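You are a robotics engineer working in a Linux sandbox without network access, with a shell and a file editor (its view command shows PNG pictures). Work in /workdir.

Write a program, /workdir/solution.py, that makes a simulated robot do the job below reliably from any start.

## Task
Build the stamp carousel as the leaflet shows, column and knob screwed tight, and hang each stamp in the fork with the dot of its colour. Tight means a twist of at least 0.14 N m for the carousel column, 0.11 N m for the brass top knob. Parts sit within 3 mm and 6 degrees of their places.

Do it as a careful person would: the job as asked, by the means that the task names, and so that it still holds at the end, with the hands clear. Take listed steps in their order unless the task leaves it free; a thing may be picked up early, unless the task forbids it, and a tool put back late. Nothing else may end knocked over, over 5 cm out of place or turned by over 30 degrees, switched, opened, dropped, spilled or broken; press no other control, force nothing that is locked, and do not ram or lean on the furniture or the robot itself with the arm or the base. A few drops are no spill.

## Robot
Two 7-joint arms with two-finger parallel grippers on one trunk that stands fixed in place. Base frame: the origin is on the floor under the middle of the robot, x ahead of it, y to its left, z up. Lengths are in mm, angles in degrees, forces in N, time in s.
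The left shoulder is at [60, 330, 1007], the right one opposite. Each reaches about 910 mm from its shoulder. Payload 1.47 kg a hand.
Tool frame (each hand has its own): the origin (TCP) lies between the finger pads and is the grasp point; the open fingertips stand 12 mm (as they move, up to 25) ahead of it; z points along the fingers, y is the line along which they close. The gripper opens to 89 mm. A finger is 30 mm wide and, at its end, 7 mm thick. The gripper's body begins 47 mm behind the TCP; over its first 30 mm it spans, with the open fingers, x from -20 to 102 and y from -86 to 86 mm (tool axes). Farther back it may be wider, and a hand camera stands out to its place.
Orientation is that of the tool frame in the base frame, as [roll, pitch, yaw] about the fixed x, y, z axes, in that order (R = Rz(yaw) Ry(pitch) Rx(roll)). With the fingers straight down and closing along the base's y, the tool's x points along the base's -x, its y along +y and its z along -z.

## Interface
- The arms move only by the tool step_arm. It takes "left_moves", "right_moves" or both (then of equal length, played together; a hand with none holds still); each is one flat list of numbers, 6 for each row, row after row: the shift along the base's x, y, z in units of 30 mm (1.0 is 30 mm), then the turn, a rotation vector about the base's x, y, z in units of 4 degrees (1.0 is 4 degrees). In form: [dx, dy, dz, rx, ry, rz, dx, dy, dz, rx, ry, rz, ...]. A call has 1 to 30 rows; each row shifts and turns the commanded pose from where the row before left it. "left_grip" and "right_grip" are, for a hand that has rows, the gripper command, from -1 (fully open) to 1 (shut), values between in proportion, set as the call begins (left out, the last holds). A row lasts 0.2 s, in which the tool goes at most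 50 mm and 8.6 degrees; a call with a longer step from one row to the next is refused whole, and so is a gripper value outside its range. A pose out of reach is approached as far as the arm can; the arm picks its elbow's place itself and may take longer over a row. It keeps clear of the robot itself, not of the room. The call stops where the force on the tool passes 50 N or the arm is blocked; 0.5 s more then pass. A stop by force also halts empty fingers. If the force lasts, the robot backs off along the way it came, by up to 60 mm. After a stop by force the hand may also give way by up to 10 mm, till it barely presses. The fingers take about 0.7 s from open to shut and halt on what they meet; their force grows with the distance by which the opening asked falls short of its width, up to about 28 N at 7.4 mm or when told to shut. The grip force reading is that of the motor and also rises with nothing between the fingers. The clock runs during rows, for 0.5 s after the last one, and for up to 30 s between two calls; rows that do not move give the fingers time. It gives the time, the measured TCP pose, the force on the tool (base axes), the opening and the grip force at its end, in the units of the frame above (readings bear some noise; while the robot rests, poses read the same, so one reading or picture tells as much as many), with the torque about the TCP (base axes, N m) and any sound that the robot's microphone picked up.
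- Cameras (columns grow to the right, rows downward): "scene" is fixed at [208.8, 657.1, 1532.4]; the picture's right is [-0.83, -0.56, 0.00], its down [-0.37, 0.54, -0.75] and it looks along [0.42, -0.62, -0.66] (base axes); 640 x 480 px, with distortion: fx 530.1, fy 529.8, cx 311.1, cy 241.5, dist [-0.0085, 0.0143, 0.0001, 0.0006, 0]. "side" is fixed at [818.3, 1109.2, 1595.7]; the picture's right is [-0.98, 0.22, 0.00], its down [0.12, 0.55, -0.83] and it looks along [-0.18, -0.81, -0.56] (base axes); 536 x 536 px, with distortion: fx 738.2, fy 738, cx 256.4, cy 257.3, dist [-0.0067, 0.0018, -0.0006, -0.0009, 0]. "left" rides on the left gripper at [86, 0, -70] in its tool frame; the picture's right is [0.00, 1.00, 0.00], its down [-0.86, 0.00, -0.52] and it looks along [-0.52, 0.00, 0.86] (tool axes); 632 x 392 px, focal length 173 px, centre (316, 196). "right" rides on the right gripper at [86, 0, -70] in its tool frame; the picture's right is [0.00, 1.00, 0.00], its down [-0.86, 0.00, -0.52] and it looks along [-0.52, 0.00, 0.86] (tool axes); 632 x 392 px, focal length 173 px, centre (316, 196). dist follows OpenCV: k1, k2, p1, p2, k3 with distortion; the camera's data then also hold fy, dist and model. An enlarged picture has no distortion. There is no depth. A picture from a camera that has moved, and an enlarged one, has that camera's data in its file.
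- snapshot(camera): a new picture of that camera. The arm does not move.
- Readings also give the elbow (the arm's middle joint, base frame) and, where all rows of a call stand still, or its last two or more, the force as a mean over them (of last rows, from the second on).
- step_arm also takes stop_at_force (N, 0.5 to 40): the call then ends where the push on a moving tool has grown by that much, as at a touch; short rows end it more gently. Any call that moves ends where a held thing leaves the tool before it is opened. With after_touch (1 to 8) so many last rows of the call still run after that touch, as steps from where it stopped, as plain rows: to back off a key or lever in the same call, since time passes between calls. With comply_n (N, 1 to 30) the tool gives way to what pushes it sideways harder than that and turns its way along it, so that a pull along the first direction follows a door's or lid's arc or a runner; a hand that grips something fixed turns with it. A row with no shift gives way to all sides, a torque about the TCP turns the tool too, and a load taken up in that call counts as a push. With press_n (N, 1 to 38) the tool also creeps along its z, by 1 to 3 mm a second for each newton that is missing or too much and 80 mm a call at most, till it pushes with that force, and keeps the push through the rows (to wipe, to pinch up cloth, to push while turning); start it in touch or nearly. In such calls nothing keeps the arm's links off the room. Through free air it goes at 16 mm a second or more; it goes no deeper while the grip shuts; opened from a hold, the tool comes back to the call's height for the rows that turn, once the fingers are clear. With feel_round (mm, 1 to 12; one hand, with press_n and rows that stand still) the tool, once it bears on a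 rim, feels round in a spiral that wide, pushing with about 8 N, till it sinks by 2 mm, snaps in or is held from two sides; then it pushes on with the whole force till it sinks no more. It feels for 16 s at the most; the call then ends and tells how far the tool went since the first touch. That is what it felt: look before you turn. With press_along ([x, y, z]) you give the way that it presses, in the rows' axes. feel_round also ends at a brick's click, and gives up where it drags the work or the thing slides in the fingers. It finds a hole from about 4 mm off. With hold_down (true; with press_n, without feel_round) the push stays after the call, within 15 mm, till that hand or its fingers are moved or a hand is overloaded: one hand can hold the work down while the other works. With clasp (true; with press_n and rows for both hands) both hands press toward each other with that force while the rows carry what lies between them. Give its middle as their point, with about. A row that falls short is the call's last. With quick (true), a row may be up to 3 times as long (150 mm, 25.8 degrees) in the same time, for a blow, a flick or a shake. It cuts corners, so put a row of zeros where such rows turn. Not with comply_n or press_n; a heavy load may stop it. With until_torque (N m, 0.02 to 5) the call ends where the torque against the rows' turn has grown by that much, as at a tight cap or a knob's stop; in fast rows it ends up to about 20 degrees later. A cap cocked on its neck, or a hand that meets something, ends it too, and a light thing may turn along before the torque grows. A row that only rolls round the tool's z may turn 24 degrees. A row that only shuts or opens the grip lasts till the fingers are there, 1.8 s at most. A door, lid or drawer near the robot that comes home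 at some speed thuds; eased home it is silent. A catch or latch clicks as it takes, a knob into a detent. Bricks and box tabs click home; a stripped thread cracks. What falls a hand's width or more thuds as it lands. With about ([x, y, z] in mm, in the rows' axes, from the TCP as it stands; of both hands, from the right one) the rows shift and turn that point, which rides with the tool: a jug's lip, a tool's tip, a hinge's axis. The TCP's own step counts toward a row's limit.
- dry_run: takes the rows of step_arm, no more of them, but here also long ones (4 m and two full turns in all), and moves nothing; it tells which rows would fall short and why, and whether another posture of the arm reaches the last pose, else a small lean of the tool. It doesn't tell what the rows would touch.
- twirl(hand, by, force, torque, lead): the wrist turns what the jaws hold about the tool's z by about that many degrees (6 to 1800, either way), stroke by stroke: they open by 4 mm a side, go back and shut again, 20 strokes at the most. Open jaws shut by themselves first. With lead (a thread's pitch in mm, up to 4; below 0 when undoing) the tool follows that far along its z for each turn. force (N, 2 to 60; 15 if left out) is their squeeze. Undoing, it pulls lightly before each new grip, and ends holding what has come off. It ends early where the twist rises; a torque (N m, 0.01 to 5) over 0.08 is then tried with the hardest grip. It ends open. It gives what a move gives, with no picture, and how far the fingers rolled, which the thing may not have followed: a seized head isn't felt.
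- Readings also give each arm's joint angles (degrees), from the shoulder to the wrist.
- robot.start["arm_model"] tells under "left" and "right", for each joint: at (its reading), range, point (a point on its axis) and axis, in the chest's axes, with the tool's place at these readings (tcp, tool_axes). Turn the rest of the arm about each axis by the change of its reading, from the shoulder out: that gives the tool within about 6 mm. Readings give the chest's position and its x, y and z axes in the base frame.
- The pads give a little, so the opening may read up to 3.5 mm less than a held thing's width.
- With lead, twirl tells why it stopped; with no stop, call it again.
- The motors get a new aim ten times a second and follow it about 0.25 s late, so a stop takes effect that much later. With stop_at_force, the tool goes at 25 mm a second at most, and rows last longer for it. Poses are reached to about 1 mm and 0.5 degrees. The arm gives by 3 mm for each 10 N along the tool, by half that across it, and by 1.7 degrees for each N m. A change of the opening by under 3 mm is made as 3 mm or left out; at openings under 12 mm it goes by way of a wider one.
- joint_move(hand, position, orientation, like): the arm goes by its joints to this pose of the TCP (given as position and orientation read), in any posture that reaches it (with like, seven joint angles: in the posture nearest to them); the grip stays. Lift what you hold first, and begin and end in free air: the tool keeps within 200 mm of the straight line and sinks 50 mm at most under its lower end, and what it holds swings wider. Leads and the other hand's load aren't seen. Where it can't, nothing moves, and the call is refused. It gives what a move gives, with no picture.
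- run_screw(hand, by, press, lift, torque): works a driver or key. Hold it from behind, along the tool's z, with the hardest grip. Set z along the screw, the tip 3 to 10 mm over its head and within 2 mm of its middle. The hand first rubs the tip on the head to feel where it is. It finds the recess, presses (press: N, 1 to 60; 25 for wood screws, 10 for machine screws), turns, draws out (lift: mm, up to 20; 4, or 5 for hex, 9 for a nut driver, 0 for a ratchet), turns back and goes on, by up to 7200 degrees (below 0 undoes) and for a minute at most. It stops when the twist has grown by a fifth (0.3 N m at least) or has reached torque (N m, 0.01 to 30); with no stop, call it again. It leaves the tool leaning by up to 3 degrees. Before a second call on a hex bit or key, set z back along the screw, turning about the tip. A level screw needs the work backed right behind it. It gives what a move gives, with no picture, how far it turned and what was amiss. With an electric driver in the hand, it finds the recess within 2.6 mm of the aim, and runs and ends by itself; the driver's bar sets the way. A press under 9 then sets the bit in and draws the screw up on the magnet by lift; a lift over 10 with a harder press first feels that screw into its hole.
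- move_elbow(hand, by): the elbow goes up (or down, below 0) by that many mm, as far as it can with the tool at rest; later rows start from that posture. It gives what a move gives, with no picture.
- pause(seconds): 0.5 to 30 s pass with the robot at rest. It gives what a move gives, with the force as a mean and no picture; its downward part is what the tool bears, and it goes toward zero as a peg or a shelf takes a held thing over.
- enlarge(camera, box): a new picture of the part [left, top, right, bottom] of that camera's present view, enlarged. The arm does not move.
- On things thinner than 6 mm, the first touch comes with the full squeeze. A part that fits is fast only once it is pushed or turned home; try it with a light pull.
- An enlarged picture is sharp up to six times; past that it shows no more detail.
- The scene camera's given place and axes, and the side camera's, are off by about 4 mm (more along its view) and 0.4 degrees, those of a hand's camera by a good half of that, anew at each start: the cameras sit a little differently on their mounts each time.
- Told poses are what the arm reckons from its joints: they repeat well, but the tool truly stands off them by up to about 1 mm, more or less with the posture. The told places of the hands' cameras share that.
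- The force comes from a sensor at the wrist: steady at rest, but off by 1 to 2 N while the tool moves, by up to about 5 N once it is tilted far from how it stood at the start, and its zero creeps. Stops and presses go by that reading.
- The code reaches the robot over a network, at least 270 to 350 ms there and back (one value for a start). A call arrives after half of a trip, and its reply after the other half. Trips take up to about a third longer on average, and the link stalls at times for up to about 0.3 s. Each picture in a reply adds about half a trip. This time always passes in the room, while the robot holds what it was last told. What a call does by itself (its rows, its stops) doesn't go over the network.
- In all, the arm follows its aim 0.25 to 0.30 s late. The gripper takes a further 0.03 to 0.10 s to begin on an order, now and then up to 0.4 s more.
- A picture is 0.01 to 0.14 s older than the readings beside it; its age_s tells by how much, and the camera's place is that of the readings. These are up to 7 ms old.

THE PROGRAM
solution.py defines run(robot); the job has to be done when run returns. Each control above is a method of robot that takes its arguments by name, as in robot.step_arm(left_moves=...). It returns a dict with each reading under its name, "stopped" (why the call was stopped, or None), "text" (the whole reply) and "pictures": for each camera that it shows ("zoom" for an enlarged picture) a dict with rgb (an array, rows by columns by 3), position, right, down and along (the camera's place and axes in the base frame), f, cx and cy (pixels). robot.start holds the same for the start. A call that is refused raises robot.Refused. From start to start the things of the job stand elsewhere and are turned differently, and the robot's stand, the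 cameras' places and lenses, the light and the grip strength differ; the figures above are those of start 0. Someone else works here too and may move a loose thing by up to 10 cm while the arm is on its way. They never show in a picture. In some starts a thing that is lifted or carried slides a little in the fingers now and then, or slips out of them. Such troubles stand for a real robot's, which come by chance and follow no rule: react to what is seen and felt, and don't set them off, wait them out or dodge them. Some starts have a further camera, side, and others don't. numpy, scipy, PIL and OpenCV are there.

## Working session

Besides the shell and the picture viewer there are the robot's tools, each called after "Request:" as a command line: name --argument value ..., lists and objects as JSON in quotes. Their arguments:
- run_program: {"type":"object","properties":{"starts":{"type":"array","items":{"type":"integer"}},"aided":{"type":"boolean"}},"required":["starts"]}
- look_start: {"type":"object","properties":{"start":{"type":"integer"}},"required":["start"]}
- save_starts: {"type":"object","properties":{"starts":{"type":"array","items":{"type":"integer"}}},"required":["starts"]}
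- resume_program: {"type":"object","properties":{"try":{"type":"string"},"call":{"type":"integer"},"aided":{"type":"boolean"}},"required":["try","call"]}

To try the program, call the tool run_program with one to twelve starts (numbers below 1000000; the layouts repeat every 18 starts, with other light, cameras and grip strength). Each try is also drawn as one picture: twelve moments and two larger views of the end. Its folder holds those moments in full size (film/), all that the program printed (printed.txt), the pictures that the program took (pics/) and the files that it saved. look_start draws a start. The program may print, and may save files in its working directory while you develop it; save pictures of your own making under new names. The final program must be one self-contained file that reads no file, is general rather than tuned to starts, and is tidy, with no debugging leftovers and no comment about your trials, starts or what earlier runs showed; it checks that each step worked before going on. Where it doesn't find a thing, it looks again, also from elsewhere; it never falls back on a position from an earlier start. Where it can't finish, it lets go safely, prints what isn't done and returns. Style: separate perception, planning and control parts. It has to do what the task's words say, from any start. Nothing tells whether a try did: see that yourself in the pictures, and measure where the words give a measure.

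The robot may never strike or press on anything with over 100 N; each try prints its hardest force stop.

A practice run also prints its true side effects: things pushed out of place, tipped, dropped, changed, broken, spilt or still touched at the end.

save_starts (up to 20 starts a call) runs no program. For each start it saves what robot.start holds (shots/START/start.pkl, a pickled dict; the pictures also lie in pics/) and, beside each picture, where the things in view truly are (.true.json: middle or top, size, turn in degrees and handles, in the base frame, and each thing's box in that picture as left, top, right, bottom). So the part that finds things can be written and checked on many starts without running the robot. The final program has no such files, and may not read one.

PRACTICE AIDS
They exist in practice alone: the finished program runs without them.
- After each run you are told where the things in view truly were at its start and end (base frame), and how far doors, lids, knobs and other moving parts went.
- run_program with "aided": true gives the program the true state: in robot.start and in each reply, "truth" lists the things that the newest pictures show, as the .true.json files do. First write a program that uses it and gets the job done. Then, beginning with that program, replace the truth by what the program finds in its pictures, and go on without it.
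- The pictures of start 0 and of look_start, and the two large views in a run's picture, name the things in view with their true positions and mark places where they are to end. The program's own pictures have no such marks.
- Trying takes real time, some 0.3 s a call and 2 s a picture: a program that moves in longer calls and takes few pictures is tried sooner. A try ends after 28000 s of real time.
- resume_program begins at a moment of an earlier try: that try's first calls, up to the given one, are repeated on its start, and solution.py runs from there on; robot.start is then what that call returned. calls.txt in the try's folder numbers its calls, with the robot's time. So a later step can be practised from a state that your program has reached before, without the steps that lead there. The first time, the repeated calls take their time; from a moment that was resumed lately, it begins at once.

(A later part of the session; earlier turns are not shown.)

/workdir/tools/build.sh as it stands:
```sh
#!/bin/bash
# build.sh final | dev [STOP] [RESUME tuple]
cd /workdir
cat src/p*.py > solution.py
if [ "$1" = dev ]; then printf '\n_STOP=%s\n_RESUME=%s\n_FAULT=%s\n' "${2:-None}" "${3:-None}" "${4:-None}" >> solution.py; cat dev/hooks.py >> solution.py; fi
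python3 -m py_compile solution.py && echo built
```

Request:
resume_program --try "027_start115" --call 169 --aided true

```text
start 115: the program ran to its end; ended at 1049 s after 171 calls; force stops 0; side effects: none; picture: runs/028_start115/film.png
truly, at the start (base frame, mm): iron carousel foot middle [504.0, 158.0, 819.0], turned 178.0 degrees; carousel wheel middle [482.0, 366.0, 811.0], turned 135.0 degrees; red office stamp middle [609.0, -173.0, 837.0], turned -96.0 degrees; yellow office stamp middle [431.0, -73.0, 837.0], turned -159.0 degrees; green office stamp middle [496.0, -193.0, 837.0], turned -129.0 degrees; blue office stamp middle [503.0, 25.0, 837.0], turned 75.0 degrees; purple office stamp middle [549.0, -119.0, 837.0], turned 152.0 degrees; black office stamp middle [679.0, -76.0, 837.0], turned -155.0 degrees; carousel column middle [639.0, 351.0, 869.0], turned -4.0 degrees; brass top knob middle [627.0, -1.0, 813.0], turned 131.0 degrees; top tissue drawer middle [548.0, 25.0, 666.0], slid to 0.0 (shut 0.0, open 336.0)
truly, at the end (base frame, mm): iron carousel foot middle [505.0, 158.0, 819.0], turned 178.0 degrees; carousel wheel middle [505.0, 158.0, 940.0], turned 134.0 degrees; red office stamp middle [609.0, -173.0, 837.0], turned -96.0 degrees; yellow office stamp middle [431.0, -73.0, 837.0], turned -159.0 degrees; green office stamp middle [496.0, -193.0, 837.0], turned -129.0 degrees; blue office stamp middle [569.0, 303.0, 837.0], turned 120.0 degrees; purple office stamp middle [549.0, -119.0, 837.0], turned 152.0 degrees; black office stamp middle [679.0, -76.0, 837.0], turned -155.0 degrees; carousel column middle [505.0, 158.0, 894.0], turned 28.0 degrees; brass top knob middle [505.0, 158.0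, 966.0], turned 123.0 degrees; stamp carousel leaflet middle [770.0, 186.0, 933.0], turned -89.0 degrees; top tissue drawer middle [548.0, 25.0, 666.0], slid to 0.0 (shut 0.0, open 336.0)
truly, parts that move: top tissue drawer slides from 0 (shut) to 336 (open) mm: 0 at the start, 0 to 0 on the way, 0 at the end; top card drawer slides from 0 (shut) to 336 (open) mm: 0 at the start, 0 to 0 on the way, 0 at the end; third tissue drawer slides from 0 (shut) to 336 (open) mm: 0 at the start, 0 to 0 on the way, 0 at the end; third card drawer slides from 0 (shut) to 336 (open) mm: 0 at the start, 0 to 0 on the way, 0 at the end
Trouble: the hand met something on the way to the knob
Not done: hang the red stamp, hang the yellow stamp, hang the green stamp, hang the blue stamp, hang the purple stamp, hang the black stamp
CHECK red [ 290.4  -79.  -113.4    0. ] yellow [ 186.   -79.  -141.2    0. ] green [ 294.5  -79.  -127.5    0. ] blue [101.9 -79.  -36.2   0. ] purple [223.9 -79.  143.    0. ] black [235.  -79.  168.4   0. ]
end t=1047 calls=337 cpu=56
```

```bash
cd /workdir && grep -n "STOP\|PRINT\|> pick\|> sweep\|> grip\|seen knob 0.[6-9]" runs/028_start115/log.txt | cut -c1-220 | head -50
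```

```text
10: 173  486.1       seen knob 0.85 [549.   91.7 800. ] -0.0/0.0 ERR [-1.    0.75  0.3 ] yaw 0.0 tilt 0
21: 173  486.1       > pick blue stamp T(left to [-45.   0.] lean 0 [502. -48. 800.])False 
25: 177  498.6        > grip blue stamp [-0. -0. 82.] 75.0/180.0 24.00
39: 188  519.9        . l step_ 30 {'stop_at_force': 2.5} [502.8 -48.  882.3 -45.8  -0.1] F [ 0.3 -0.4  0.7] tw -0.000 w 24.0 el 1247.0 J [41. -1.  0. 58. -6.] J2 26 ey 215 aside 0  STOP stopped in row 10 (left hand): to
46: 190  523.2     > sweep_out knob
50: 194  541.9      . l step_ 30 {'stop_at_force': 5.0} [566.6  93.4 843.6 -45.  -24.8] F [ 0.2 -0.4  0. ] tw 0.004 w 0.0 el 1176.0 J [ 31.  -4.  -4.  88. -17.] J2 45 ey 207 aside -14  STOP stopped in row 8 (left hand): 
59: 201  556.5       seen knob 0.85 [539.6  86.3 800. ] -0.0/0.0 ERR [-1.38  0.27  0.3 ] yaw 0.0 tilt 0
70: 201  556.5     > sweep_out knob
74: 205  579.5      . l step_ 30 {'stop_at_force': 5.0} [545.4  76.1 843.2 -45.  -25.4] F [ 0.5 -0.5  0.1] tw -0.006 w 0.0 el 1183.1 J [ 32.  -3.  -4.  88. -14.] J2 43 ey 204 aside -18  STOP stopped in row 14 (left hand)
83: 212  595.3       seen knob 0.85 [514.6  73.3 800. ] -0.0/0.0 ERR [-1.44  1.25  0.3 ] yaw 0.0 tilt 0
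94: 212  595.3       > pick blue stamp T(left to [15.  0.] lean 0 [568. 304. 800.])False 
98: 216  609.3        > grip blue stamp [-0. -0. 82.] 75.0/180.0 24.00
112: 227  634.7        . l step_ 30 {'stop_at_force': 2.5} [568.9 303.9 882.7  15.9   0.1] F [ 0.6 -0.7  0.2] tw 0.000 w 23.6 el 1281.0 J [-1.  4. -1. 52. 20.] J2 12 ey 328 aside 4  STOP stopped in row 9 (left hand): tou
119: 229  638.3     > sweep_out knob
124: 234  665.4      . l step_ 30 {'stop_at_force': 5.0} [542.   55.4 843.2 -89.8 -24.8] F [ 0.2 -0.5  0.7] tw 0.001 w 0.0 el 1210.1 J [ 21.  22. -33.  78. -36.] J2 37 ey 235 aside 52  STOP stopped in row 24 (left hand):
134: 241  679.6       seen knob 0.76 [535.9  70.1 814. ] -5.2/90.0 ERR [-0.88  0.94  0.  ] yaw 0.0 tilt 90
135: 241  679.6       seen knob 0.67 [537.4  71.4 807.4] -10.2/68.2 ERR [-0.42  1.24 -1.63] yaw 0.0 tilt 90
142: 241  679.6     > pick knob T(left to [  0. -15.] lean 89 [458. 372. 814.])False 
145: 245  690.1      seen knob 0.74 [536.7  69.4 814. ] -3.1/90.0 ERR [-0.    0.65  0.  ] yaw 0.0 tilt 90
146: 245  690.1      > grip knob [ 0.  13.3 19.2] 90.0/90.0 26.60
148: 247  696.2       . l step_ 10 {'stop_at_force': 4.0} [550.3  63.2 838.9 -93.  -15.1] F [ 0.7 -1.6  0.8] tw 0.002 w 42.4 el 1219.0 J [  5.  36. -35.  68. -39.] J2 36 ey 283 aside 72  STOP stopped in row 10 (left hand
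150: 248  698.3  PRINT Trouble: the hand met something on the way to the knob
163: 255  712.5       seen knob 0.82 [535.8  70.1 814. ] -4.0/90.0 ERR [-0.93  1.19  0.  ] yaw 0.0 tilt 90
171: 255  712.5     > pick knob T(right to [ 60. -25.] lean 89 [541. -36. 814.])False 
177: 261  730.8      seen knob 0.72 [537.   69.1 814. ] -3.4/90.0 ERR [0.24 0.34 0.  ] yaw 0.0 tilt 90
178: 261  730.8      > grip knob [ 0.  13.3 19.2] 90.0/90.0 26.60
192: 272  755.6      . r step_ 30 {'stop_at_force': 2.5} [533.9 -21.5 836.   59.9 -25.3] F [-0.6 -1.5  1.4] tw 0.006 w 26.8 el 1164.0 J [ 25.  20. -22.  90. -14.] J2 48 ey -207 aside -34  STOP stopped in row 7 (right han
202: 279  768.7       seen knob 0.79 [540.8 -34.5 814. ] 150.7/90.0 ERR [0.22 1.   0.  ] yaw 0.0 tilt 90
203: 279  768.7       seen knob 0.60 [541.7 -33.1 807.4] 154.6/68.2 ERR [ 1.55  1.15 -1.63] yaw 0.0 tilt 90
210: 279  768.7     > pick knob T(right to [-30.  55.] lean 0 [568. -48. 804.])False 
215: 285  782.5      seen knob 0.71 [539.6 -34.3 814. ] 150.4/90.0 ERR [-0.98  1.22  0.  ] yaw 0.0 tilt 90
216: 285  782.5      > grip knob [-8.4  0.  27.6] -180.0/125.0 28.00
231: 297  813.0      . r step_ 30 {'stop_at_force': 2.5} [551.  -38.3 826.9 -30.3  54.9] F [ 0.4 -1.6  1.1] tw 0.065 w 27.1 el 1234.9 J [ 32.  16. -81.  62. 135.] J2 30 ey -214 aside -31  STOP stopped in row 11 (right ha
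239: 303  827.1     > pick knob T(right to [45.  0.] lean 0 [504. 159. 952.])True 
241: 306  833.1      seen knob 0.82 [566.7 -46.4 800. ] -0.0/0.0 ERR [-0.31  1.56  0.3 ] yaw 0.0 tilt 0
242: 306  833.1      > grip knob [ 0.   0.  30.5] -75.0/180.0 28.00
258: 317  856.9      . r step_ 13 {'stop_at_force': 3.0} [502.2 162.  997.6  44.7   0.4] F [-0.4 -2.3  1.1] tw -0.008 w 27.1 el 1185.1 J [42. 13. -9. 87.  7.] J2 43 ey -163 aside -14  STOP stopped in row 11 (right hand):
265: 321  863.9     . r step_ 5 {'stop_at_force': 3.0} [505.1 159.  992.3  44.7   0. ] F [ 0.4 -1.7  0.7] tw 0.009 w 27.1 el 1184.0 J [41. 13. -9. 86.  7.] J2 43 ey -163 aside -15  STOP stopped in row 3 (right hand): tou
270: 326 1027.0   . r twirl 0 {'by': 720, 'force': 25, 'torque': 0.16999999999999998, 'lead': 1.0} [504.8 158.9 984.4  48.4  -1.1] F [-0.5 -2.3  0.9] tw 0.012 w 41.2 el 1178.0 J [42. 12. -9. 88.  3.] J2 44 ey -157 aside 
283: 336 1045.5    . r step_ 21 {'stop_at_force': 2.5} [ 505.1  159.1 1003.3   47.8    0. ] F [-0.3 -2.2  1. ] tw -0.000 w 0.0 el 1180.0 J [42. 12. -9. 89.  3.] J2 44 ey -160 aside -12  STOP stopped in row 13 (right hand
286: 337 1047.3  PRINT Not done: hang the red stamp, hang the yellow stamp, hang the green stamp, hang the blue stamp, hang the purple stamp, hang the black stamp
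```

```bash
cd /workdir && tools/build.sh dev 5 '("027_start125",4,171)'
```

```text
built
```

Request:
resume_program --try "027_start125" --call 171 --aided true

```text
start 125: the program ran to its end; ended at 855 s after 97 calls; force stops 0; side effects: none; picture: runs/029_start125/film.png
truly, at the start (base frame, mm): iron carousel foot middle [660.0, 102.0, 819.0], turned -95.0 degrees; carousel wheel middle [595.0, 364.0, 811.0], turned -50.0 degrees; red office stamp middle [523.0, -99.0, 837.0], turned -32.0 degrees; yellow office stamp middle [635.0, -80.0, 837.0], turned -180.0 degrees; green office stamp middle [633.0, -167.0, 837.0], turned 99.0 degrees; blue office stamp middle [543.0, 39.0, 837.0], turned 62.0 degrees; purple office stamp middle [670.0, -254.0, 837.0], turned 163.0 degrees; black office stamp middle [560.0, -49.0, 837.0], turned -5.0 degrees; carousel column middle [742.0, 352.0, 869.0], turned -19.0 degrees; brass top knob middle [690.0, -28.0, 813.0], turned -148.0 degrees
truly, at the end (base frame, mm): iron carousel foot middle [660.0, 102.0, 819.0], turned -95.0 degrees; carousel wheel middle [660.0, 102.0, 940.0], turned -75.0 degrees; red office stamp middle [523.0, -99.0, 837.0], turned -32.0 degrees; yellow office stamp middle [635.0, -80.0, 837.0], turned -180.0 degrees; green office stamp middle [633.0, -167.0, 837.0], turned 99.0 degrees; blue office stamp middle [722.0, -48.0, 837.0], turned 60.0 degrees; purple office stamp middle [670.0, -254.0, 837.0], turned 163.0 degrees; black office stamp middle [699.0, -113.0, 837.0], turned 0.0 degrees; carousel column middle [660.0, 102.0, 894.0], turned -30.0 degrees; brass top knob middle [660.0, 102.0, 966.0], turned -135.0 degrees; stamp carousel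 leaflet middle [871.0, 42.0, 933.0], turned -87.0 degrees; top tissue drawer middle [648.0, -25.0, 666.0], slid to 0.0 (shut 0.0, open 336.0)
truly, parts that move: top tissue drawer slides from 0 (shut) to 336 (open) mm: 0 at the start, 0 to 0 on the way, 0 at the end; top card drawer slides from 0 (shut) to 336 (open) mm: 0 at the start, 0 to 0 on the way, 0 at the end; third tissue drawer slides from 0 (shut) to 336 (open) mm: 0 at the start, 0 to 0 on the way, 0 at the end; third card drawer slides from 0 (shut) to 336 (open) mm: 0 at the start, 0 to 0 on the way, 0 at the end
Not done: hang the red stamp, hang the yellow stamp, hang the green stamp, hang the blue stamp, hang the purple stamp, hang the black stamp
CHECK red [186.6 -79.    2.3   0. ] yellow [ 127.1  -79.  -172.2    0. ] green [213.8 -79.  104.7   0. ] blue [105.7 -79.   37.5   0. ] purple [299.5 -79.  161.4   0. ] black [161.9 -79.  -10.3   0. ]
end t=854 calls=265 cpu=19
```

```bash
cd /workdir && cp -r src src_v9 && cat src/p1_models.py
```

```text
"""Builds the stamp carousel: column on foot, wheel on column, knob on top, six stamps in their forks.

Lengths are in mm and angles in degrees. The file has five parts: models, perception, planning,
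control and the job. A hand's pose is q = (x, y, z, azimuth, tilt): the tool's x points toward the
azimuth, the fingers lean that way by the tilt, and the line along which they close stays level.
"""
import itertools
from functools import lru_cache, partial

import cv2
import numpy as np
from scipy.optimize import least_squares, linear_sum_assignment
from scipy.sparse import coo_matrix
from scipy.sparse.csgraph import dijkstra
from scipy.spatial import ConvexHull
from scipy.spatial.transform import Rotation

# ======================================================================================
# Models: frames, solids, the parts and the hand
# ======================================================================================

TABLE = 800.0
WORK_AREA = (330.0, 940.0, -620.0, 620.0)
SIDE_ROOM = 660.0                                          # furniture may stand farther out than this
SHOULDERS = {"left": np.array([60.0, 330.0, 1007.0]), "right": np.array([60.0, -330.0, 1007.0])}
COLOURS = ("red", "yellow", "green", "blue", "purple", "black")

COLUMN_SEAT, WHEEL_SEAT, KNOB_SEAT = 24.0, 130.0, 152.0    # heights over the foot's underside
COLUMN_SHOULDER = WHEEL_SEAT - COLUMN_SEAT
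PLATE = 3.0                                                # thickness of the wheel
DOT_RING, FORK_RING = 32.0, 56.6                           # radii on the wheel
STAMP_HANG = 54.0                                          # height of a stamp's head underside
STAMP_BLOCK = 19.8, 10.3, 17.0                             # half length, half depth and top of its block
LEAFLET_LEAN = 30.0
FINGERTIP = 25.5                                           # ahead of the TCP, fingers near shut
UP, UPRIGHT = np.array([0.0, 0.0, 1.0]), np.eye(4)


class Trouble(Exception):
    """A step did not work out; it may be tried again."""


def wrap(angle):
    return (np.asarray(angle) + 180.0) % 360.0 - 180.0


def unit(vectors):
    return vectors / (np.linalg.norm(vectors, axis=-1, keepdims=True) + 1e-9)


def dot(a, b):
    return (a * b).sum(-1, keepdims=True)


def heading(angle):
    return np.array([np.cos(np.radians(angle)), np.sin(np.radians(angle)), 0.0])


def frame(place=(0, 0, 0), yaw=0.0, pitch=0.0, roll=0.0):
    result = np.eye(4)
    result[:3, :3] = Rotation.from_euler("xyz", [roll, pitch, yaw], degrees=True).as_matrix()
    result[:3, 3] = place
    return result


def nudge(step):
    """The frame for a shift (three numbers) and a rotation vector (three more)."""
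    result = np.eye(4)
    result[:3, :3] = Rotation.from_rotvec(step[3:6], degrees=True).as_matrix()
    result[:3, 3] = step[:3]
    return result


def inverse(pose):
    return np.linalg.inv(pose)


def carry(pose, points):
    """Points moved by a frame, or by each of a stack of frames."""
    shift = pose[..., None, :3, 3] if pose.ndim > 2 else pose[:3, 3]
    return np.asarray(points, float) @ np.swapaxes(pose[..., :3, :3], -1, -2) + shift


def on_table(point):
    return np.r_[point[:2], TABLE]


def yaw_of(pose):
    return float(np.degrees(np.arctan2(-pose[0, 1], pose[1, 1])))


def lean_of(pose):
    return float(np.degrees(np.arccos(np.clip(pose[2, 2], -1, 1))))


def tool_frame(q):
    q = np.asarray(q, float)
    ca, sa = np.cos(np.radians(q[..., 3])), np.sin(np.radians(q[..., 3]))
    ct, st = np.cos(np.radians(q[..., 4])), np.sin(np.radians(q[..., 4]))
    zero = np.zeros_like(ca)
    rows = [[ct * ca, sa, st * ca, q[..., 0]], [ct * sa, -ca, st * sa, q[..., 1]],
            [st, zero, -ct, q[..., 2]], [zero, zero, zero, zero + 1]]
    return np.stack([np.stack(row, -1) for row in rows], -2)


def tool_pose(tool):
    azimuth = np.degrees(np.arctan2(tool[0, 1], -tool[1, 1]))
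    return np.r_[tool[:3, 3], azimuth, np.degrees(np.arctan2(tool[2, 0], -tool[2, 2]))]


def shifted(q, shift):
    return np.asarray(q, float) + np.r_[shift, 0.0, 0.0]


def raised(q, height):
    return shifted(q, (0.0, 0.0, height))


class Solid:
    """A convex piece: its corners give the outline, a box or cylinder round it the distance."""

    def __init__(self, corners, is_round):
        self.corners, self.is_round = np.asarray(corners, float), is_round
        low, high = self.corners.min(0), self.corners.max(0)
        self.middle, self.half = (low + high) / 2, (high - low) / 2

    def distance(self, points):
        gap = np.abs(points - self.middle)
        if self.is_round:
            gap = np.stack([np.hypot(gap[..., 0], gap[..., 1]), gap[..., 2]], -1) - self.half[1:]
        else:
            gap = gap - self.half
        return np.linalg.norm(np.maximum(gap, 0), axis=-1) + np.minimum(gap.max(-1), 0)

    def skin(self, step):
        """Points spread over the surface, about a step apart."""
        axes = [np.linspace(-h, h, int(np.ceil(2 * h / step)) + 1) for h in self.half]
        points = np.stack(np.meshgrid(*axes), -1).reshape(-1, 3)
        points = points[(np.abs(points) > self.half - 1e-6).any(1)]
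        if self.is_round:
            radius = np.maximum(np.hypot(points[:, 0], points[:, 1]), 1e-6)
            points[:, :2] *= np.minimum(1, self.half[0] / radius)[:, None]
        return points + self.middle


def turned(*profile, at=(0, 0, 0)):
    """A solid of revolution through these (radius, height) points."""
    count = 4 * int(4 * np.sqrt(max(r for r, _ in profile)))
    angles = np.linspace(0, 2 * np.pi, count, endpoint=False)
    rings = [np.c_[r * np.cos(angles), r * np.sin(angles), np.full(count, z)] for r, z in profile]
    return Solid(np.concatenate(rings) + at, True)


def block(xs, ys, zs):
    return Solid(list(itertools.product(xs, ys, zs)), False)


class Part:
    """A thing of the job: its shape, how it is gripped, and where it is believed to be."""

    def __init__(self, name, paint, solids, grip_height=0.0, lowest_tip=0.0, width=0.0, yaws=(0,)):
        self.name, self.paint, self.solids = name, paint, solids
        self.grip_height, self.lowest_tip, self.width = grip_height, lowest_tip, width
        self.corners = np.concatenate([solid.corners for solid in solids])
        self.skin = np.concatenate([solid.skin(11.0) for solid in solids])
        self.height, self.radius = self.corners[:, 2].max(), np.hypot(*self.corners[:, :2].T).max()
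        self.spine = np.linspace(0, self.height, 4)[:, None] * UP
        self.yaws = yaws            # the turns about its axis at which it looks different
        self.marks = solids         # what is measured for an exact pose
        self.landmarks = self.corners[::7]      # what a good view of it shows
        self.faces = []             # flat tops whose rims show within the outline
        self.cores = [solids[0].middle, grip_height * UP]       # points at which its paint shows
        self.bulk = solids          # what the hand keeps clear of
        self.slices = solids        # what hides other things
        self.falls = []             # the ways it can lie on the table
        self.balance = grip_height  # where along its axis it is best taken when it lies
        self.other_holds = []       # (place on its axis, turn of the hand from across to lengthwise)
        self.least_clarity = 0.5    # at which it counts as seen
        self.pose = None
        self.mounted = False
        self.is_lost = False        # the pose is only where to look first
        self.label = 0.0            # stamps: evidence that the label is on the -y face of the pose

    @property
    def place(self):
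        return self.pose[:3, 3]

    @property
    def spot(self):
        """Where the part is on the table, or over it."""
        return on_table(carry(self.pose, self.balance * UP))

    @property
    def is_fallen(self):
        return lean_of(self.pose) > 30

    @property
    def is_upside_down(self):
        return lean_of(self.pose) > 150

    @property
    def heights(self):
        """Of its lowest and its highest point over the table."""
        heights = carry(self.pose, self.corners)[:, 2] - TABLE
        return heights.min(), heights.max()

    def lying(self, tilt, turn=0.0):
        """The part turned about its axis, tipped over toward x, and laid on the level z = 0."""
        pose = frame(pitch=tilt) @ frame(-self.balance * UP, turn)
        return frame(-carry(pose, self.corners)[:, 2].min() * UP) @ pose

    def stance(self):
        """How the part rests, whatever its spot and the direction in which it points."""
        direction = np.degrees(np.arctan2(*self.pose[1::-1, 2])) if self.is_fallen else yaw_of(self.pose)
        return inverse(frame(self.spot, direction)) @ self.pose

    def breadth(self, height, direction):
        """How wide the part is at this place on its axis, measured in a direction of the room."""
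        along = direction @ self.pose[:3, :3]
        points = np.concatenate([self.corners, self.skin])
        return self.height if abs(along[2]) > 0.7 else np.ptp(points[np.abs(points[:, 2] - height) < 7] @ along)

    def sinkage(self, width):
        """How far the part has slid down, at least, if the fingers hold it where it is only this wide."""
        radii, heights = np.hypot(*self.corners[:, :2].T), self.corners[:, 2]
        thin = (heights > self.grip_height) & (radii < width / 2 + 2)
        return heights[thin].min(initial=self.height) - self.lowest_tip

    def mismatch(self, pose):
        """How far the part is from this pose, at whichever end that is more."""
        ends = [(0, 0, 0), (0, 0, self.height), (40 * (len(self.yaws) > 1), 0, 0)]
        return np.linalg.norm(carry(pose, ends) - carry(self.pose, ends), axis=1).max()


def make_stamp(colour):
    length, depth, top = STAMP_BLOCK
    solids = [block((-length, length), (-depth, depth), (3, top)), turned((8.3, top), (8.3, 20), (4.75, 32)),
              turned((4.75, 32), (4.75, 54)), turned((10.9, 54), (12, 65.7), (7.7, 74))]
    stamp = Part(colour + " stamp", colour, solids, 65.7, 56.5, 24.0, range(0, 180, 15))
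    stamp.faces, stamp.landmarks, stamp.least_clarity = [turned((7.7, 74))], solids[0].skin(8.0), 0.4
    stamp.falls, stamp.other_holds = [stamp.lying(88.4, 90), stamp.lying(99.1)], [(10.0, 0), (37.0, 90)]
    return stamp


def make_wheel():
    wheel = Part("wheel", "any", [turned((75, 0), (75, PLATE)), turned((13, PLATE), (13, 21))],
                 13.0, 5.0, 26.0, range(0, 60, 6))
    wheel.marks = [turned((6.05, PLATE), at=DOT_RING * heading(60 * k)) for k in range(6)]
    wheel.faces = [turned((13, 21)), turned((5.25, 21))]
    wheel.bulk = [turned((75, -18), (75, PLATE)), wheel.solids[1]]      # too thick to fit between skin points
    wheel.landmarks = np.concatenate([mark.corners[::7] for mark in wheel.marks])
    return wheel


def make_foot():
    solids = [turned((63.65, 0), (63.65, 9), (61.7, 11), (13, 19)), turned((13, 19), (13, 24)),
              turned((4, 24), (4, 38))]
    foot = Part("foot", "black", solids, 22.0, 19.0, 26.0)
    foot.marks, foot.landmarks, foot.cores = solids[:1], solids[0].corners[::7], [(45, 0, 3), (-45, 0, 3)]
    return foot


def make_column():
    solids = [turned((11, 0), (11, 106)), turned((5, 106), (5, 128)), turned((3, 128), (3, 139))]
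    column = Part("column", "steel", solids, 93.0, 80.0, 22.0)
    column.faces, column.least_clarity, column.balance = [turned((11, 106)), turned((3, 139))], 0.55, 66.0
    column.falls, column.other_holds = [column.lying(90)], [(25.0, 0), (95.0, 0)]
    return column


def make_knob():
    solids = [turned((8, 0), (8, 15)), turned((14, 15), (14, 25), (12.3, 26.6))]
    knob = Part("knob", "brass", solids, 20.0, 5.0, 28.0)
    knob.falls, knob.other_holds = [knob.lying(90), knob.lying(68.2), knob.lying(180)], [(13.3, 90)]
    return knob


def make_leaflet():
    """Its frame stands at the middle of the lower edge, with z up the leaning sheet."""
    sheet = block((0, 5), np.linspace(-210, 210, 9), np.linspace(0, 300, 9))
    leaflet = Part("leaflet", "grey", [sheet])
    leaflet.cores = [(0, 0, 6)]
    leaflet.bulk = [block((-4, 150), (-214, 214), (-4, 304))]
    leaflet.slices = [block((0, 5), np.linspace(-210, 210, 9), (z, z + 15)) for z in range(0, 300, 15)]
    return leaflet


CAMERA_MOUNT = np.array([[0, -0.8559, -0.5172, 86], [1, 0, 0, 0], [0, -0.5172, 0.8559, -70], [0, 0, 0, 1]])
PICTURE = (632, 392)
FOCAL = 173.3


def fingertip(opening):
    return np.interp(opening, (22, 40, 60, 89), (FINGERTIP, 24.5, 21.5, 13))


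@lru_cache(maxsize=None)
def finger_solids(opening):
    """Fingers, linkage and palm in the tool frame, at an opening in whole mm."""
    tip = fingertip(opening)
    solids = [block((-20, 20), (-52, 52), (-80, -47))]
    for side in (-1, 1):
        inner = side * opening / 2
        solids += [block((-14, 14), (inner, inner + side * 7), (tip - 16, tip)),
                   block((-15, 15), (inner, inner + side * 13), (tip - 40, tip - 16)),
                   block((-16, 16), (inner, inner + side * 22), (tip - 58, tip - 40)),
                   block((-16, 16), (inner, inner + side * 42), (-80, tip - 58))]
    return solids


@lru_cache(maxsize=None)
def hand_skin(opening):
    """Points on the whole hand in the tool frame: fingers, body, camera with its stalk, wrist."""
    bulk = [block((-29, 29), (-52, 52), (-110, -80)), block((-38, 38), (-52, 52), (-150, -110)),
            block((66, 106), (-24, 24), (-92, -47)), block((38, 80), (-10, 10), (-135, -85)),
            block((-64, -38), (-22, 22), (-155, -100)), turned((50, -290), (50, -150))]
    return np.concatenate([solid.skin(12.0) for solid in finger_solids(opening)]
                          + [solid.skin(20.0) for solid in bulk])


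class Scene:
    """All that is believed about the things on the table."""

    def __init__(self):
        self.leaflet, self.foot, self.column = make_leaflet(), make_foot(), make_column()
        self.wheel, self.knob = make_wheel(), make_knob()
        self.stamps = [make_stamp(colour) for colour in COLOURS]
        self.parts = [self.leaflet, self.foot, self.wheel, *self.stamps, self.knob, self.column]
        self.forks = {}         # colour: direction of its fork in the wheel's frame
        self.dot_misfits = np.zeros((6, len(COLOURS)))      # of each dot with each colour, summed
        self.table_rim = None   # the lines round an area that is known to be table
        self.loading_side = None    # the direction in which a fork best faces while it gets its stamp
        self.blocked = []       # the hand poses not reached since the last grip, because something was in the way

    def floor(self):
        """The height below which the hand may not go: over everything, while nothing is known."""
        return TABLE + self.column.height if self.table_rim is None else TABLE - 3

    def note_table(self):
        """The table reaches at least as far as the things that stand on it."""
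        bases = [carry(part.pose, part.solids[0].corners) for part in self.placed()]
        self.table_rim = ConvexHull(np.concatenate(bases)[:, :2]).equations

    def inland(self, spots):
        """How far within the known part of the table these spots lie."""
        return -(spots[..., :2] @ self.table_rim[:, :2].T + self.table_rim[:, 2]).max(-1)

    def wall(self):
        return 700.0 if self.leaflet.pose is None else self.leaflet.place[0] + 180

    def off_leaflet(self, spots):
        """How far these spots on the table lie from the leaflet; below zero if under or behind it."""
        if self.leaflet.pose is None:
            return np.full(spots.shape[:-1], np.inf)
        local = carry(inverse(frame(self.leaflet.place, yaw_of(self.leaflet.pose))), spots)
        return np.maximum(-local[..., 0], np.abs(local[..., 1]) - 210)

    def is_open(self, spots):
        """Whether a part may rest on these spots: neither under the leaflet nor at the wall."""
        farthest = np.inf if self.leaflet.pose is None else self.wall() + 10
        return (self.off_leaflet(spots) > -4) & (spots[..., 0] < farthest)

    def tallest_loose(self, load):
        loose = [part for part in self.parts[1:] if not part.mounted and not (load and part is load[0])]
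        return TABLE + max(part.height for part in loose)

    def placed(self, without=()):
        return [part for part in self.parts if part.pose is not None and part not in without]

    def stances(self, part):
        """The ways in which a part may come to rest when dropped: on the table, the foot's rim or the wheel."""
        stances = [UPRIGHT, *part.falls]
        if part is self.wheel:
            stances.append(frame(7 * UP))
        if part is self.knob and self.wheel.mounted:
            stances += [frame((WHEEL_SEAT + PLATE) * UP) @ stance for stance in stances]
        return stances

    def loading_spot(self):
        """The spot on the table over which stamps are lifted to their forks."""
        return self.foot.spot + (0 if self.loading_side is None else 115 * heading(self.loading_side))

    def off_loading_side(self, stamp, turn=0.0):
        """By what angle the stamp's fork would miss the loading side after this turn of the wheel."""
        return abs(wrap(yaw_of(self.wheel.pose) + self.forks[stamp.paint] + turn - self.loading_side))

    def misturn(self, stamp):
        return abs(wrap(yaw_of(stamp.pose) - yaw_of(self.seat(stamp))))

    def off_seat(self, stamp):
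        return np.linalg.norm(stamp.place - self.seat(stamp)[:3, 3])

    def hangs_right(self, stamp):
        return stamp.mounted and self.off_seat(stamp) < 2.3 and self.misturn(stamp) < 3.8

    def seat(self, part):
        """Where a part belongs on the carousel."""
        if part in self.stamps:
            fork = self.forks[part.paint]
            spot = FORK_RING * heading(fork) + (0, 0, PLATE - STAMP_HANG)
            return self.wheel.pose @ frame(spot, fork + 90)
        height = {self.column: COLUMN_SEAT, self.wheel: WHEEL_SEAT, self.knob: KNOB_SEAT}[part]
        return frame(self.foot.place + (0, 0, height))
```

```bash
cd /workdir && cat src/p2_perception.py | head -330
```

```text
# ======================================================================================
# Perception: the parts' outlines are matched with the hand cameras' pictures
# ======================================================================================

# Log(red / green), log(blue / green) and log brightness, each as a difference from the table's.
PAINTS = {"red": (1.59, 0.03, -1.0), "yellow": (0.2, -1.96, -0.6), "green": (-1.03, -0.84, -1.0),
          "blue": (-0.42, 1.18, -0.8), "purple": (0.52, 1.16, -0.65), "black": (-0.05, 0.1, -1.2),
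          "brass": (0.32, -1.02, -0.7)}


def ramp(value, zero, one):
    return np.clip((value - zero) / (one - zero), 0, 1)


def best_of(options):
    """The (score, thing) pair with the highest score."""
    return max(options, key=lambda option: option[0])


def sample(image, pixels):
    """The image's values at these (column, row) positions."""
    flat = pixels.reshape(-1, 2).astype(np.float32)
    count = len(flat)
    grid = np.concatenate([flat, np.zeros((1024 - count % 1024, 2), np.float32)]).reshape(-1, 1024, 2)
    values = cv2.remap(image, grid, None, cv2.INTER_LINEAR, borderMode=cv2.BORDER_REPLICATE)
    return values.reshape(-1, *image.shape[2:])[:count].reshape(pixels.shape[:-1] + image.shape[2:])


class Camera:
    """What is learnt about a hand camera: its error on the mount, and the table's colour in it."""

    def __init__(self):
        self.error = np.eye(4)
        self.table_tint = np.zeros(3, np.float32)


class View:
    """The geometry of what a hand camera sees from one pose."""

    def __init__(self, camera, tool, opening, load=None):
        self.camera, self.tool, self.opening, self.load = camera, tool, int(round(opening)), load
        self.size, self.focal, self.centre = PICTURE, FOCAL, np.array(PICTURE) / 2

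    @property
    def eye(self):
        return self.tool @ CAMERA_MOUNT @ self.camera.error

    def project(self, points):
        local = carry(inverse(self.eye), points)
        return local[..., :2] / np.maximum(local[..., 2:], 1.0) * self.focal + self.centre - 0.5

    def scale(self, points):
        """Pixels for each mm at these points."""
        return self.focal / np.maximum(carry(inverse(self.eye), points)[..., 2], 20.0)

    def cover(self, scene, subject):
        """For each pixel, the height below which the subject may be hidden by something else."""
        shapes = [(np.inf, carry(self.tool, solid.corners)) for solid in finger_solids(self.opening)]
        if self.load and self.load[0] is not subject:
            part, grasp = self.load
            shapes += [(np.inf, carry(self.tool @ grasp, solid.corners)) for solid in part.solids]
        reach = np.inf          # things that stand farther off than this are behind the subject
        if subject.pose is not None and not subject.is_lost:
            reach = np.linalg.norm(carry(subject.pose, subject.corners)[:, :2] - self.eye[:2, 3], axis=1).max() + 12
        for part in scene.placed(without=[subject]):
            corners = [carry(part.pose, solid.corners) for solid in part.slices]
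            shapes += [(points[:, 2].max(), points) for points in corners if part.radius > 50
                       or np.linalg.norm(points[:, :2] - self.eye[:2, 3], axis=1).min() < reach]
        heights = np.zeros(self.size[::-1], np.float32)
        for top, points in sorted(shapes, key=lambda shape: shape[0]):
            points = points[carry(inverse(self.eye), points)[:, 2] > 10]
            if len(points) > 2:
                hull = cv2.convexHull(self.project(points).round().astype(np.int32))
                cv2.fillConvexPoly(heights, hull, float(min(top, 5000.0)))
        rim = 2 * int(1 + self.focal / FOCAL) + 1
        heights = cv2.dilate(heights, np.ones((rim, rim), np.uint8))
        heights[:3], heights[-3:], heights[:, :3], heights[:, -3:] = (5000.0,) * 4
        return heights

    def shows(self, cover, points):
        return sample(cover, self.project(points)) < points[..., 2] + 2.0


class Picture(View):
    """A view with its image."""

    def __init__(self, camera, data, opening, load=None):
        left, _, right = np.linalg.svd(np.array([data["right"], data["down"], data["along"]], float).T)
        eye = np.eye(4)
        eye[:3, :3], eye[:3, 3] = left @ right, data["position"]
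        super().__init__(camera, eye @ inverse(CAMERA_MOUNT), opening, load)
        self.size, self.focal = data["rgb"].shape[1::-1], data["f"]
        self.centre = np.array([data["cx"], data["cy"]], float)
        self.image = cv2.GaussianBlur(data["rgb"].astype(np.float32), (0, 0), 0.9)
        logs = np.log(self.image + 6)
        self.tints = np.dstack([logs[..., 0] - logs[..., 1], logs[..., 2] - logs[..., 1], logs.mean(2)])
        self.likenesses, self.fields = {}, {}

    def edges(self, blur):
        """For each pixel: the doubled direction across its edge, from 0 long (grain) to 1 (a clear edge)."""
        if blur not in self.fields:
            logs = cv2.GaussianBlur(np.log(self.image + 6), (0, 0), 0.7 * blur - 0.6)
            dx, dy = blur * cv2.Sobel(logs, -1, 1, 0), blur * cv2.Sobel(logs, -1, 0, 1)
            xx, yy, xy = [cv2.GaussianBlur((a * b).sum(2), (0, 0), blur) for a, b in ((dx, dx), (dy, dy), (dx, dy))]
            field = np.dstack([xx - yy, 2 * xy])
            size = np.linalg.norm(field, axis=2) + 1e-9
            grain = np.sqrt(np.median(xx + yy)) + 0.005
            self.fields[blur] = (field * (ramp(np.sqrt(size) / grain, 0.7, 3.0) / size)[..., None]).astype(np.float32)
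        return self.fields[blur]

    def likeness(self, paint):
        """How well each pixel agrees with a paint, from 0 to 1."""
        if paint not in self.likenesses:
            red, blue, light = np.moveaxis(self.tints - self.camera.table_tint, 2, 0)
            chroma = np.hypot(red, blue)
            if paint == "black":
                like = ramp(light, -0.45, -0.85) * ramp(chroma, 0.5, 0.3)
            elif paint == "grey":
                like = ramp(blue, 0.03, 0.08) * ramp(chroma, 0.4, 0.25) * ramp(light, -0.9, -0.6)
            elif paint == "steel":
                like = ramp(chroma, 0.35, 0.2) * ramp(light, -1.3, -0.9)
            elif paint == "any":
                like = np.ones_like(red)
            else:
                tint = PAINTS[paint]
                off = np.abs(wrap(np.degrees(np.arctan2(blue, red) - np.arctan2(tint[1], tint[0]))))
                spread = 6 if paint in ("yellow", "brass") else 12
                like = ramp(off, 2 * spread, spread) * ramp(chroma / np.hypot(*tint[:2]), 0.2, 0.45)
            self.likenesses[paint] = like.astype(np.float32)
        return self.likenesses[paint]


def learn_table_tint(pictures):
    """The table fills most of the middle of the work area, so the median there is its colour."""
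    tints = []
    for picture in pictures:
        pixels = picture.project(lattice(np.arange(520, 700, 6), np.arange(-300, 400, 6), TABLE))
        tints.append(sample(picture.tints, pixels[((pixels > 0) & (pixels < picture.size)).all(1)]))
    pictures[0].camera.table_tint = np.median(np.concatenate(tints), 0)


def outline(view, solids, pose, spacing):
    """Points of the part along its outline (own frame), and the outward normals in the picture."""
    eye = inverse(view.eye) @ pose
    corners = [solid.corners[carry(eye, solid.corners)[:, 2] > 20] for solid in solids]
    rings = []
    for points in corners:
        if len(points) > 2:
            pixels = view.project(carry(pose, points))
            order = cv2.convexHull(pixels.astype(np.float32), returnPoints=False).ravel()
            along = np.roll(pixels[order], -1, 0) - pixels[order]
            length = np.linalg.norm(along, axis=1) + 1e-9
            rings.append((points[order], pixels[order], np.c_[along[:, 1], -along[:, 0]] / length[:, None], length))
    found, normals = [np.zeros((0, 3))], [np.zeros((0, 2))]
    for points, _, normal, length in rings:
        length = length / view.scale(carry(pose, points)).mean()
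        walked = np.r_[0, np.cumsum(length)]
        stops = np.arange(spacing / 2, min(walked[-1], 4000), spacing)
        side = np.searchsorted(walked, stops) - 1
        share = ((stops - walked[side]) / length[side])[:, None]
        rim = points[side] * (1 - share) + np.roll(points, -1, 0)[side] * share
        pixels, free = view.project(carry(pose, rim)), np.ones(len(rim), bool)
        for other, their_pixels, their_normal, _ in rings:
            if other is not points and len(rim):
                free &= (pixels @ their_normal.T - (their_pixels * their_normal).sum(1)).max(1) > 1
        found.append(rim[free])
        normals.append(normal[side][free])
    return np.concatenate(found), np.concatenate(normals)


class Look:
    """Some pictures, prepared for finding and measuring one part in them."""

    def __init__(self, scene, part, pictures):
        self.scene, self.part, self.pictures = scene, part, pictures
        self.covers = [picture.cover(scene, part) for picture in pictures]

    def __iter__(self):
        return zip(self.pictures, self.covers)

    def share(self, total, seen, traced):
        """The mean merit of the points seen, less where only a sliver of those traced is in sight."""
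        return total / (np.maximum(seen, traced / max(len(self.pictures), 2)) + 10)

    def may_show_label(self, pose):
        """Whether the part is a stamp that lies on a long face of its block, perhaps with the label up."""
        return self.part in self.scene.stamps and abs(pose[2, 1]) > 0.7

    def match(self, pose, shifts, slack):
        """For the pose moved by each shift: the share of its outline near an edge of its paint."""
        part, paint = self.part, self.part.paint
        total, count, traced = np.zeros(len(shifts)), np.zeros(len(shifts)), 0
        for picture, cover in self:
            rim, normals = outline(picture, part.solids, pose, 3.0 + part.radius / 12)
            if not len(rim):
                continue
            points = carry(pose, rim) + shifts[:, None]
            pixels = picture.project(points)
            step = np.maximum(slack * picture.scale(carry(pose, rim)), 1.5)[:, None] * normals
            inner, outer = sample(picture.image, pixels - step), sample(picture.image, pixels + step)
            contrast = np.linalg.norm(inner - outer, axis=-1) / np.exp(picture.camera.table_tint[2])
            runs_on = sample(picture.likeness(paint), pixels + step) * (paint != "steel")
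            if paint == "black":        # a shadow looks black too, but is lighter than the thing in it
                runs_on *= ramp((outer.sum(-1) + 18) / (inner.sum(-1) + 18), 1.6, 1.25)
            agreement = sample(picture.likeness(paint), pixels - step) * (1 - 0.8 * runs_on)
            if self.may_show_label(pose):
                agreement = np.maximum(agreement, 0.7 * (rim[:, 2] < STAMP_BLOCK[2] + 0.1))
            edge = ramp(contrast, 0.04, 0.2) * agreement
            seen = sample(cover, pixels) < points[..., 2] + 2.0
            total, count, traced = total + (edge * seen).sum(1), count + seen.sum(1), traced + len(rim)
        return self.share(total, count, traced)

    def traces(self, picture, pose):
        """The lines by which the part is measured: points (own frame), normals, and the paint within."""
        part = self.part
        is_hung = part.mounted and part in self.scene.stamps
        groups = [(part.solids[-1:] if is_hung else part.marks, part.paint)]
        if carry(inverse(pose), picture.eye[:3, 3])[2] > part.height:
            groups += [([face], part.paint if part in self.scene.stamps else "any") for face in part.faces]
        if self.may_show_label(pose):
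            length, depth, top = STAMP_BLOCK
            groups.append(([block((-length, length), (depth * np.sign(pose[2, 1]),), (3, top))], "any"))
        return [(*outline(picture, solids, pose, 1.5 + part.radius / 60), paint) for solids, paint in groups]

    def clarity(self, pose, shifts=np.zeros((1, 3))):
        """For the pose moved by each shift: the share of its lines that lie right on sharp edges."""
        total, count, traced = np.zeros(len(shifts)), np.zeros(len(shifts)), 0
        for picture, cover in self:
            blur = int(np.clip(picture.scale(carry(pose, (0, 0, self.part.height / 2))) / 2.2 + 0.5, 1, 3))
            for rim, normals, paint in self.traces(picture, pose):
                if len(rim):
                    points = carry(pose, rim) + shifts[:, None]
                    pixels = picture.project(points)
                    doubled = np.c_[normals[:, 0] ** 2 - normals[:, 1] ** 2, 2 * normals[:, 0] * normals[:, 1]]
                    edge = ramp((sample(picture.edges(blur), pixels) * doubled).sum(-1), 0.3, 0.9)
                    edge *= 0.2 + 0.8 * sample(picture.likeness(paint), pixels - 2.5 * blur * normals)
                    seen = sample(cover, pixels) < points[..., 2] + 2.0
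                    total, count, traced = total + (edge * seen).sum(1), count + seen.sum(1), traced + len(rim)
        return self.share(total, count, traced)

    def credit(self, pose):
        """The clarity of a pose; none for a lying column whose lines run on past its ends, as a seam's do."""
        own = self.clarity(pose)[0]
        if self.part is not self.scene.column or lean_of(pose) < 30:
            return own
        beyond = self.clarity(pose, np.outer((-1, 1), self.part.height * pose[:3, 2])).max()
        return own * ramp(beyond / (own + 1e-9), 0.8, 0.55)

    def painted(self, points, paints):
        """For each paint and point: in what share of the pictures that show the point it has that paint."""
        total, count = np.zeros((len(paints), *points.shape[:-1])), np.zeros(points.shape[:-1])
        for picture, cover in self:
            pixels = picture.project(points)
            seen = sample(cover, pixels) < points[..., 2] + 2.0
            total += [seen * sample(picture.likeness(paint), pixels) for paint in paints]
            count += seen
        return total / np.maximum(count, 1)

    def colouring(self, pose, shifts):
        """For the pose moved by each shift: how much of the part's paint, or the wheel's dots, is there."""
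        if self.part is self.scene.wheel:
            ring = [DOT_RING * heading(angle) + PLATE * UP for angle in range(0, 360, 12)]
            return self.painted(carry(pose, ring) + shifts[:, None], COLOURS[:-1]).max(2).mean(0)
        return self.painted(carry(pose, self.part.cores) + shifts[:, None], [self.part.paint])[0].max(1)

    def search(self, stances, area, step):
        """Likely (score, pose) pairs, the best first, for the part in these stances anywhere in the area."""
        found, cell = [], 90.0
        offsets = np.arange(-cell / 2, cell / 2, step)
        shifts = lattice(offsets, offsets, 0.0)
        for x in np.arange(area[0], area[1], cell) + cell / 2:
            for y in np.arange(area[2], area[3], cell) + cell / 2:
                within = shifts[(shifts[:, 0] + x <= area[1]) & (shifts[:, 1] + y <= area[3])]
                for stance in stances if len(within) else ():
                    pose = frame((x, y, 0)) @ stance
                    is_open = self.scene.is_open(within[:, None] + carry(pose, self.part.spine)).all(1)
                    scores = self.colouring(pose, within) * is_open
                    likely, scores = within[scores > 0.4], scores[scores > 0.4]
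                    if len(likely):
                        if self.part is not self.scene.wheel:
                            scores = self.match(pose, likely, max(2.0, 0.75 * step))
                        found.append((scores.max(), frame(likely[scores.argmax()]) @ pose))
        return sorted(found, key=lambda option: -option[0])

    def best_turn(self, pose, yaws, shifts, rate=None):
        """The best (score, pose) among these turns about the upright and these shifts."""
        middle, options = carry(pose, self.part.height / 2 * UP), []
        for yaw in yaws:
            turn = frame(middle, yaw) @ frame(-middle) @ pose
            scores = (rate or self.clarity)(turn, shifts)
            options.append((scores.max(), frame(shifts[scores.argmax()]) @ turn))
        return best_of(options)

    def square_up(self, pose, span, slack=3.0):
        """A stamp's pose, spun so that the top of its block runs along the edges near it; and how sharp they are."""
        length, depth, top = STAMP_BLOCK
        halves = np.array([length, depth, length, depth])
        along, out = np.meshgrid(np.linspace(-0.92, 0.92, 25), np.arange(-slack, slack + 0.1, 0.25))
        rims = np.array([carry(frame(yaw=90 * k), np.dstack([along * halves[k], halves[k - 1] + out, top + 0 * out]))
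                         for k in range(4)])
        poses = [pose @ frame(yaw=spin) for spin in np.arange(-span, span + 0.1, 0.5)]
        points, scores = np.array([carry(each, rims) for each in poses]), 0.0
        for picture, cover in self:
            tints, seen = sample(picture.tints, picture.project(points)), picture.shows(cover, points)
            jumps = (tints[:, :, 2:] - tints[:, :, :-2]) * (seen[:, :, 2:] & seen[:, :, :-2])[..., None]
            scores = scores + np.linalg.norm(jumps.mean(3), axis=-1).max(2) @ halves
        return scores.max(), poses[scores.argmax()]

    def fit(self, pose, doubt, basis=None, reach=2.0):
        """Pull the lines onto the edges. Doubt: how far each of the six motions of the basis may go."""
        basis = frame(pose[:3, 3]) if basis is None else basis
        free, motion = np.flatnonzero(doubt), np.zeros(6)

        def moved(by):
            return basis @ nudge(by) @ inverse(basis) @ pose

        def across(picture, rim, normals, by):
            return (picture.project(carry(moved(by), rim)) * normals).sum(1)

        for span in np.geomspace(reach, 0.8, 6):
            slopes, misses, weights = [np.zeros((0, len(free)))], [[]], [[]]
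            for picture, cover in self:
                for rim, normals, paint in self.traces(picture, moved(motion)):
                    seen = picture.shows(cover, carry(moved(motion), rim))
                    if seen.sum() < 5:
                        continue
                    rim, normals = rim[seen], normals[seen]
                    points = carry(moved(motion), rim)
                    scale = picture.scale(points)
```

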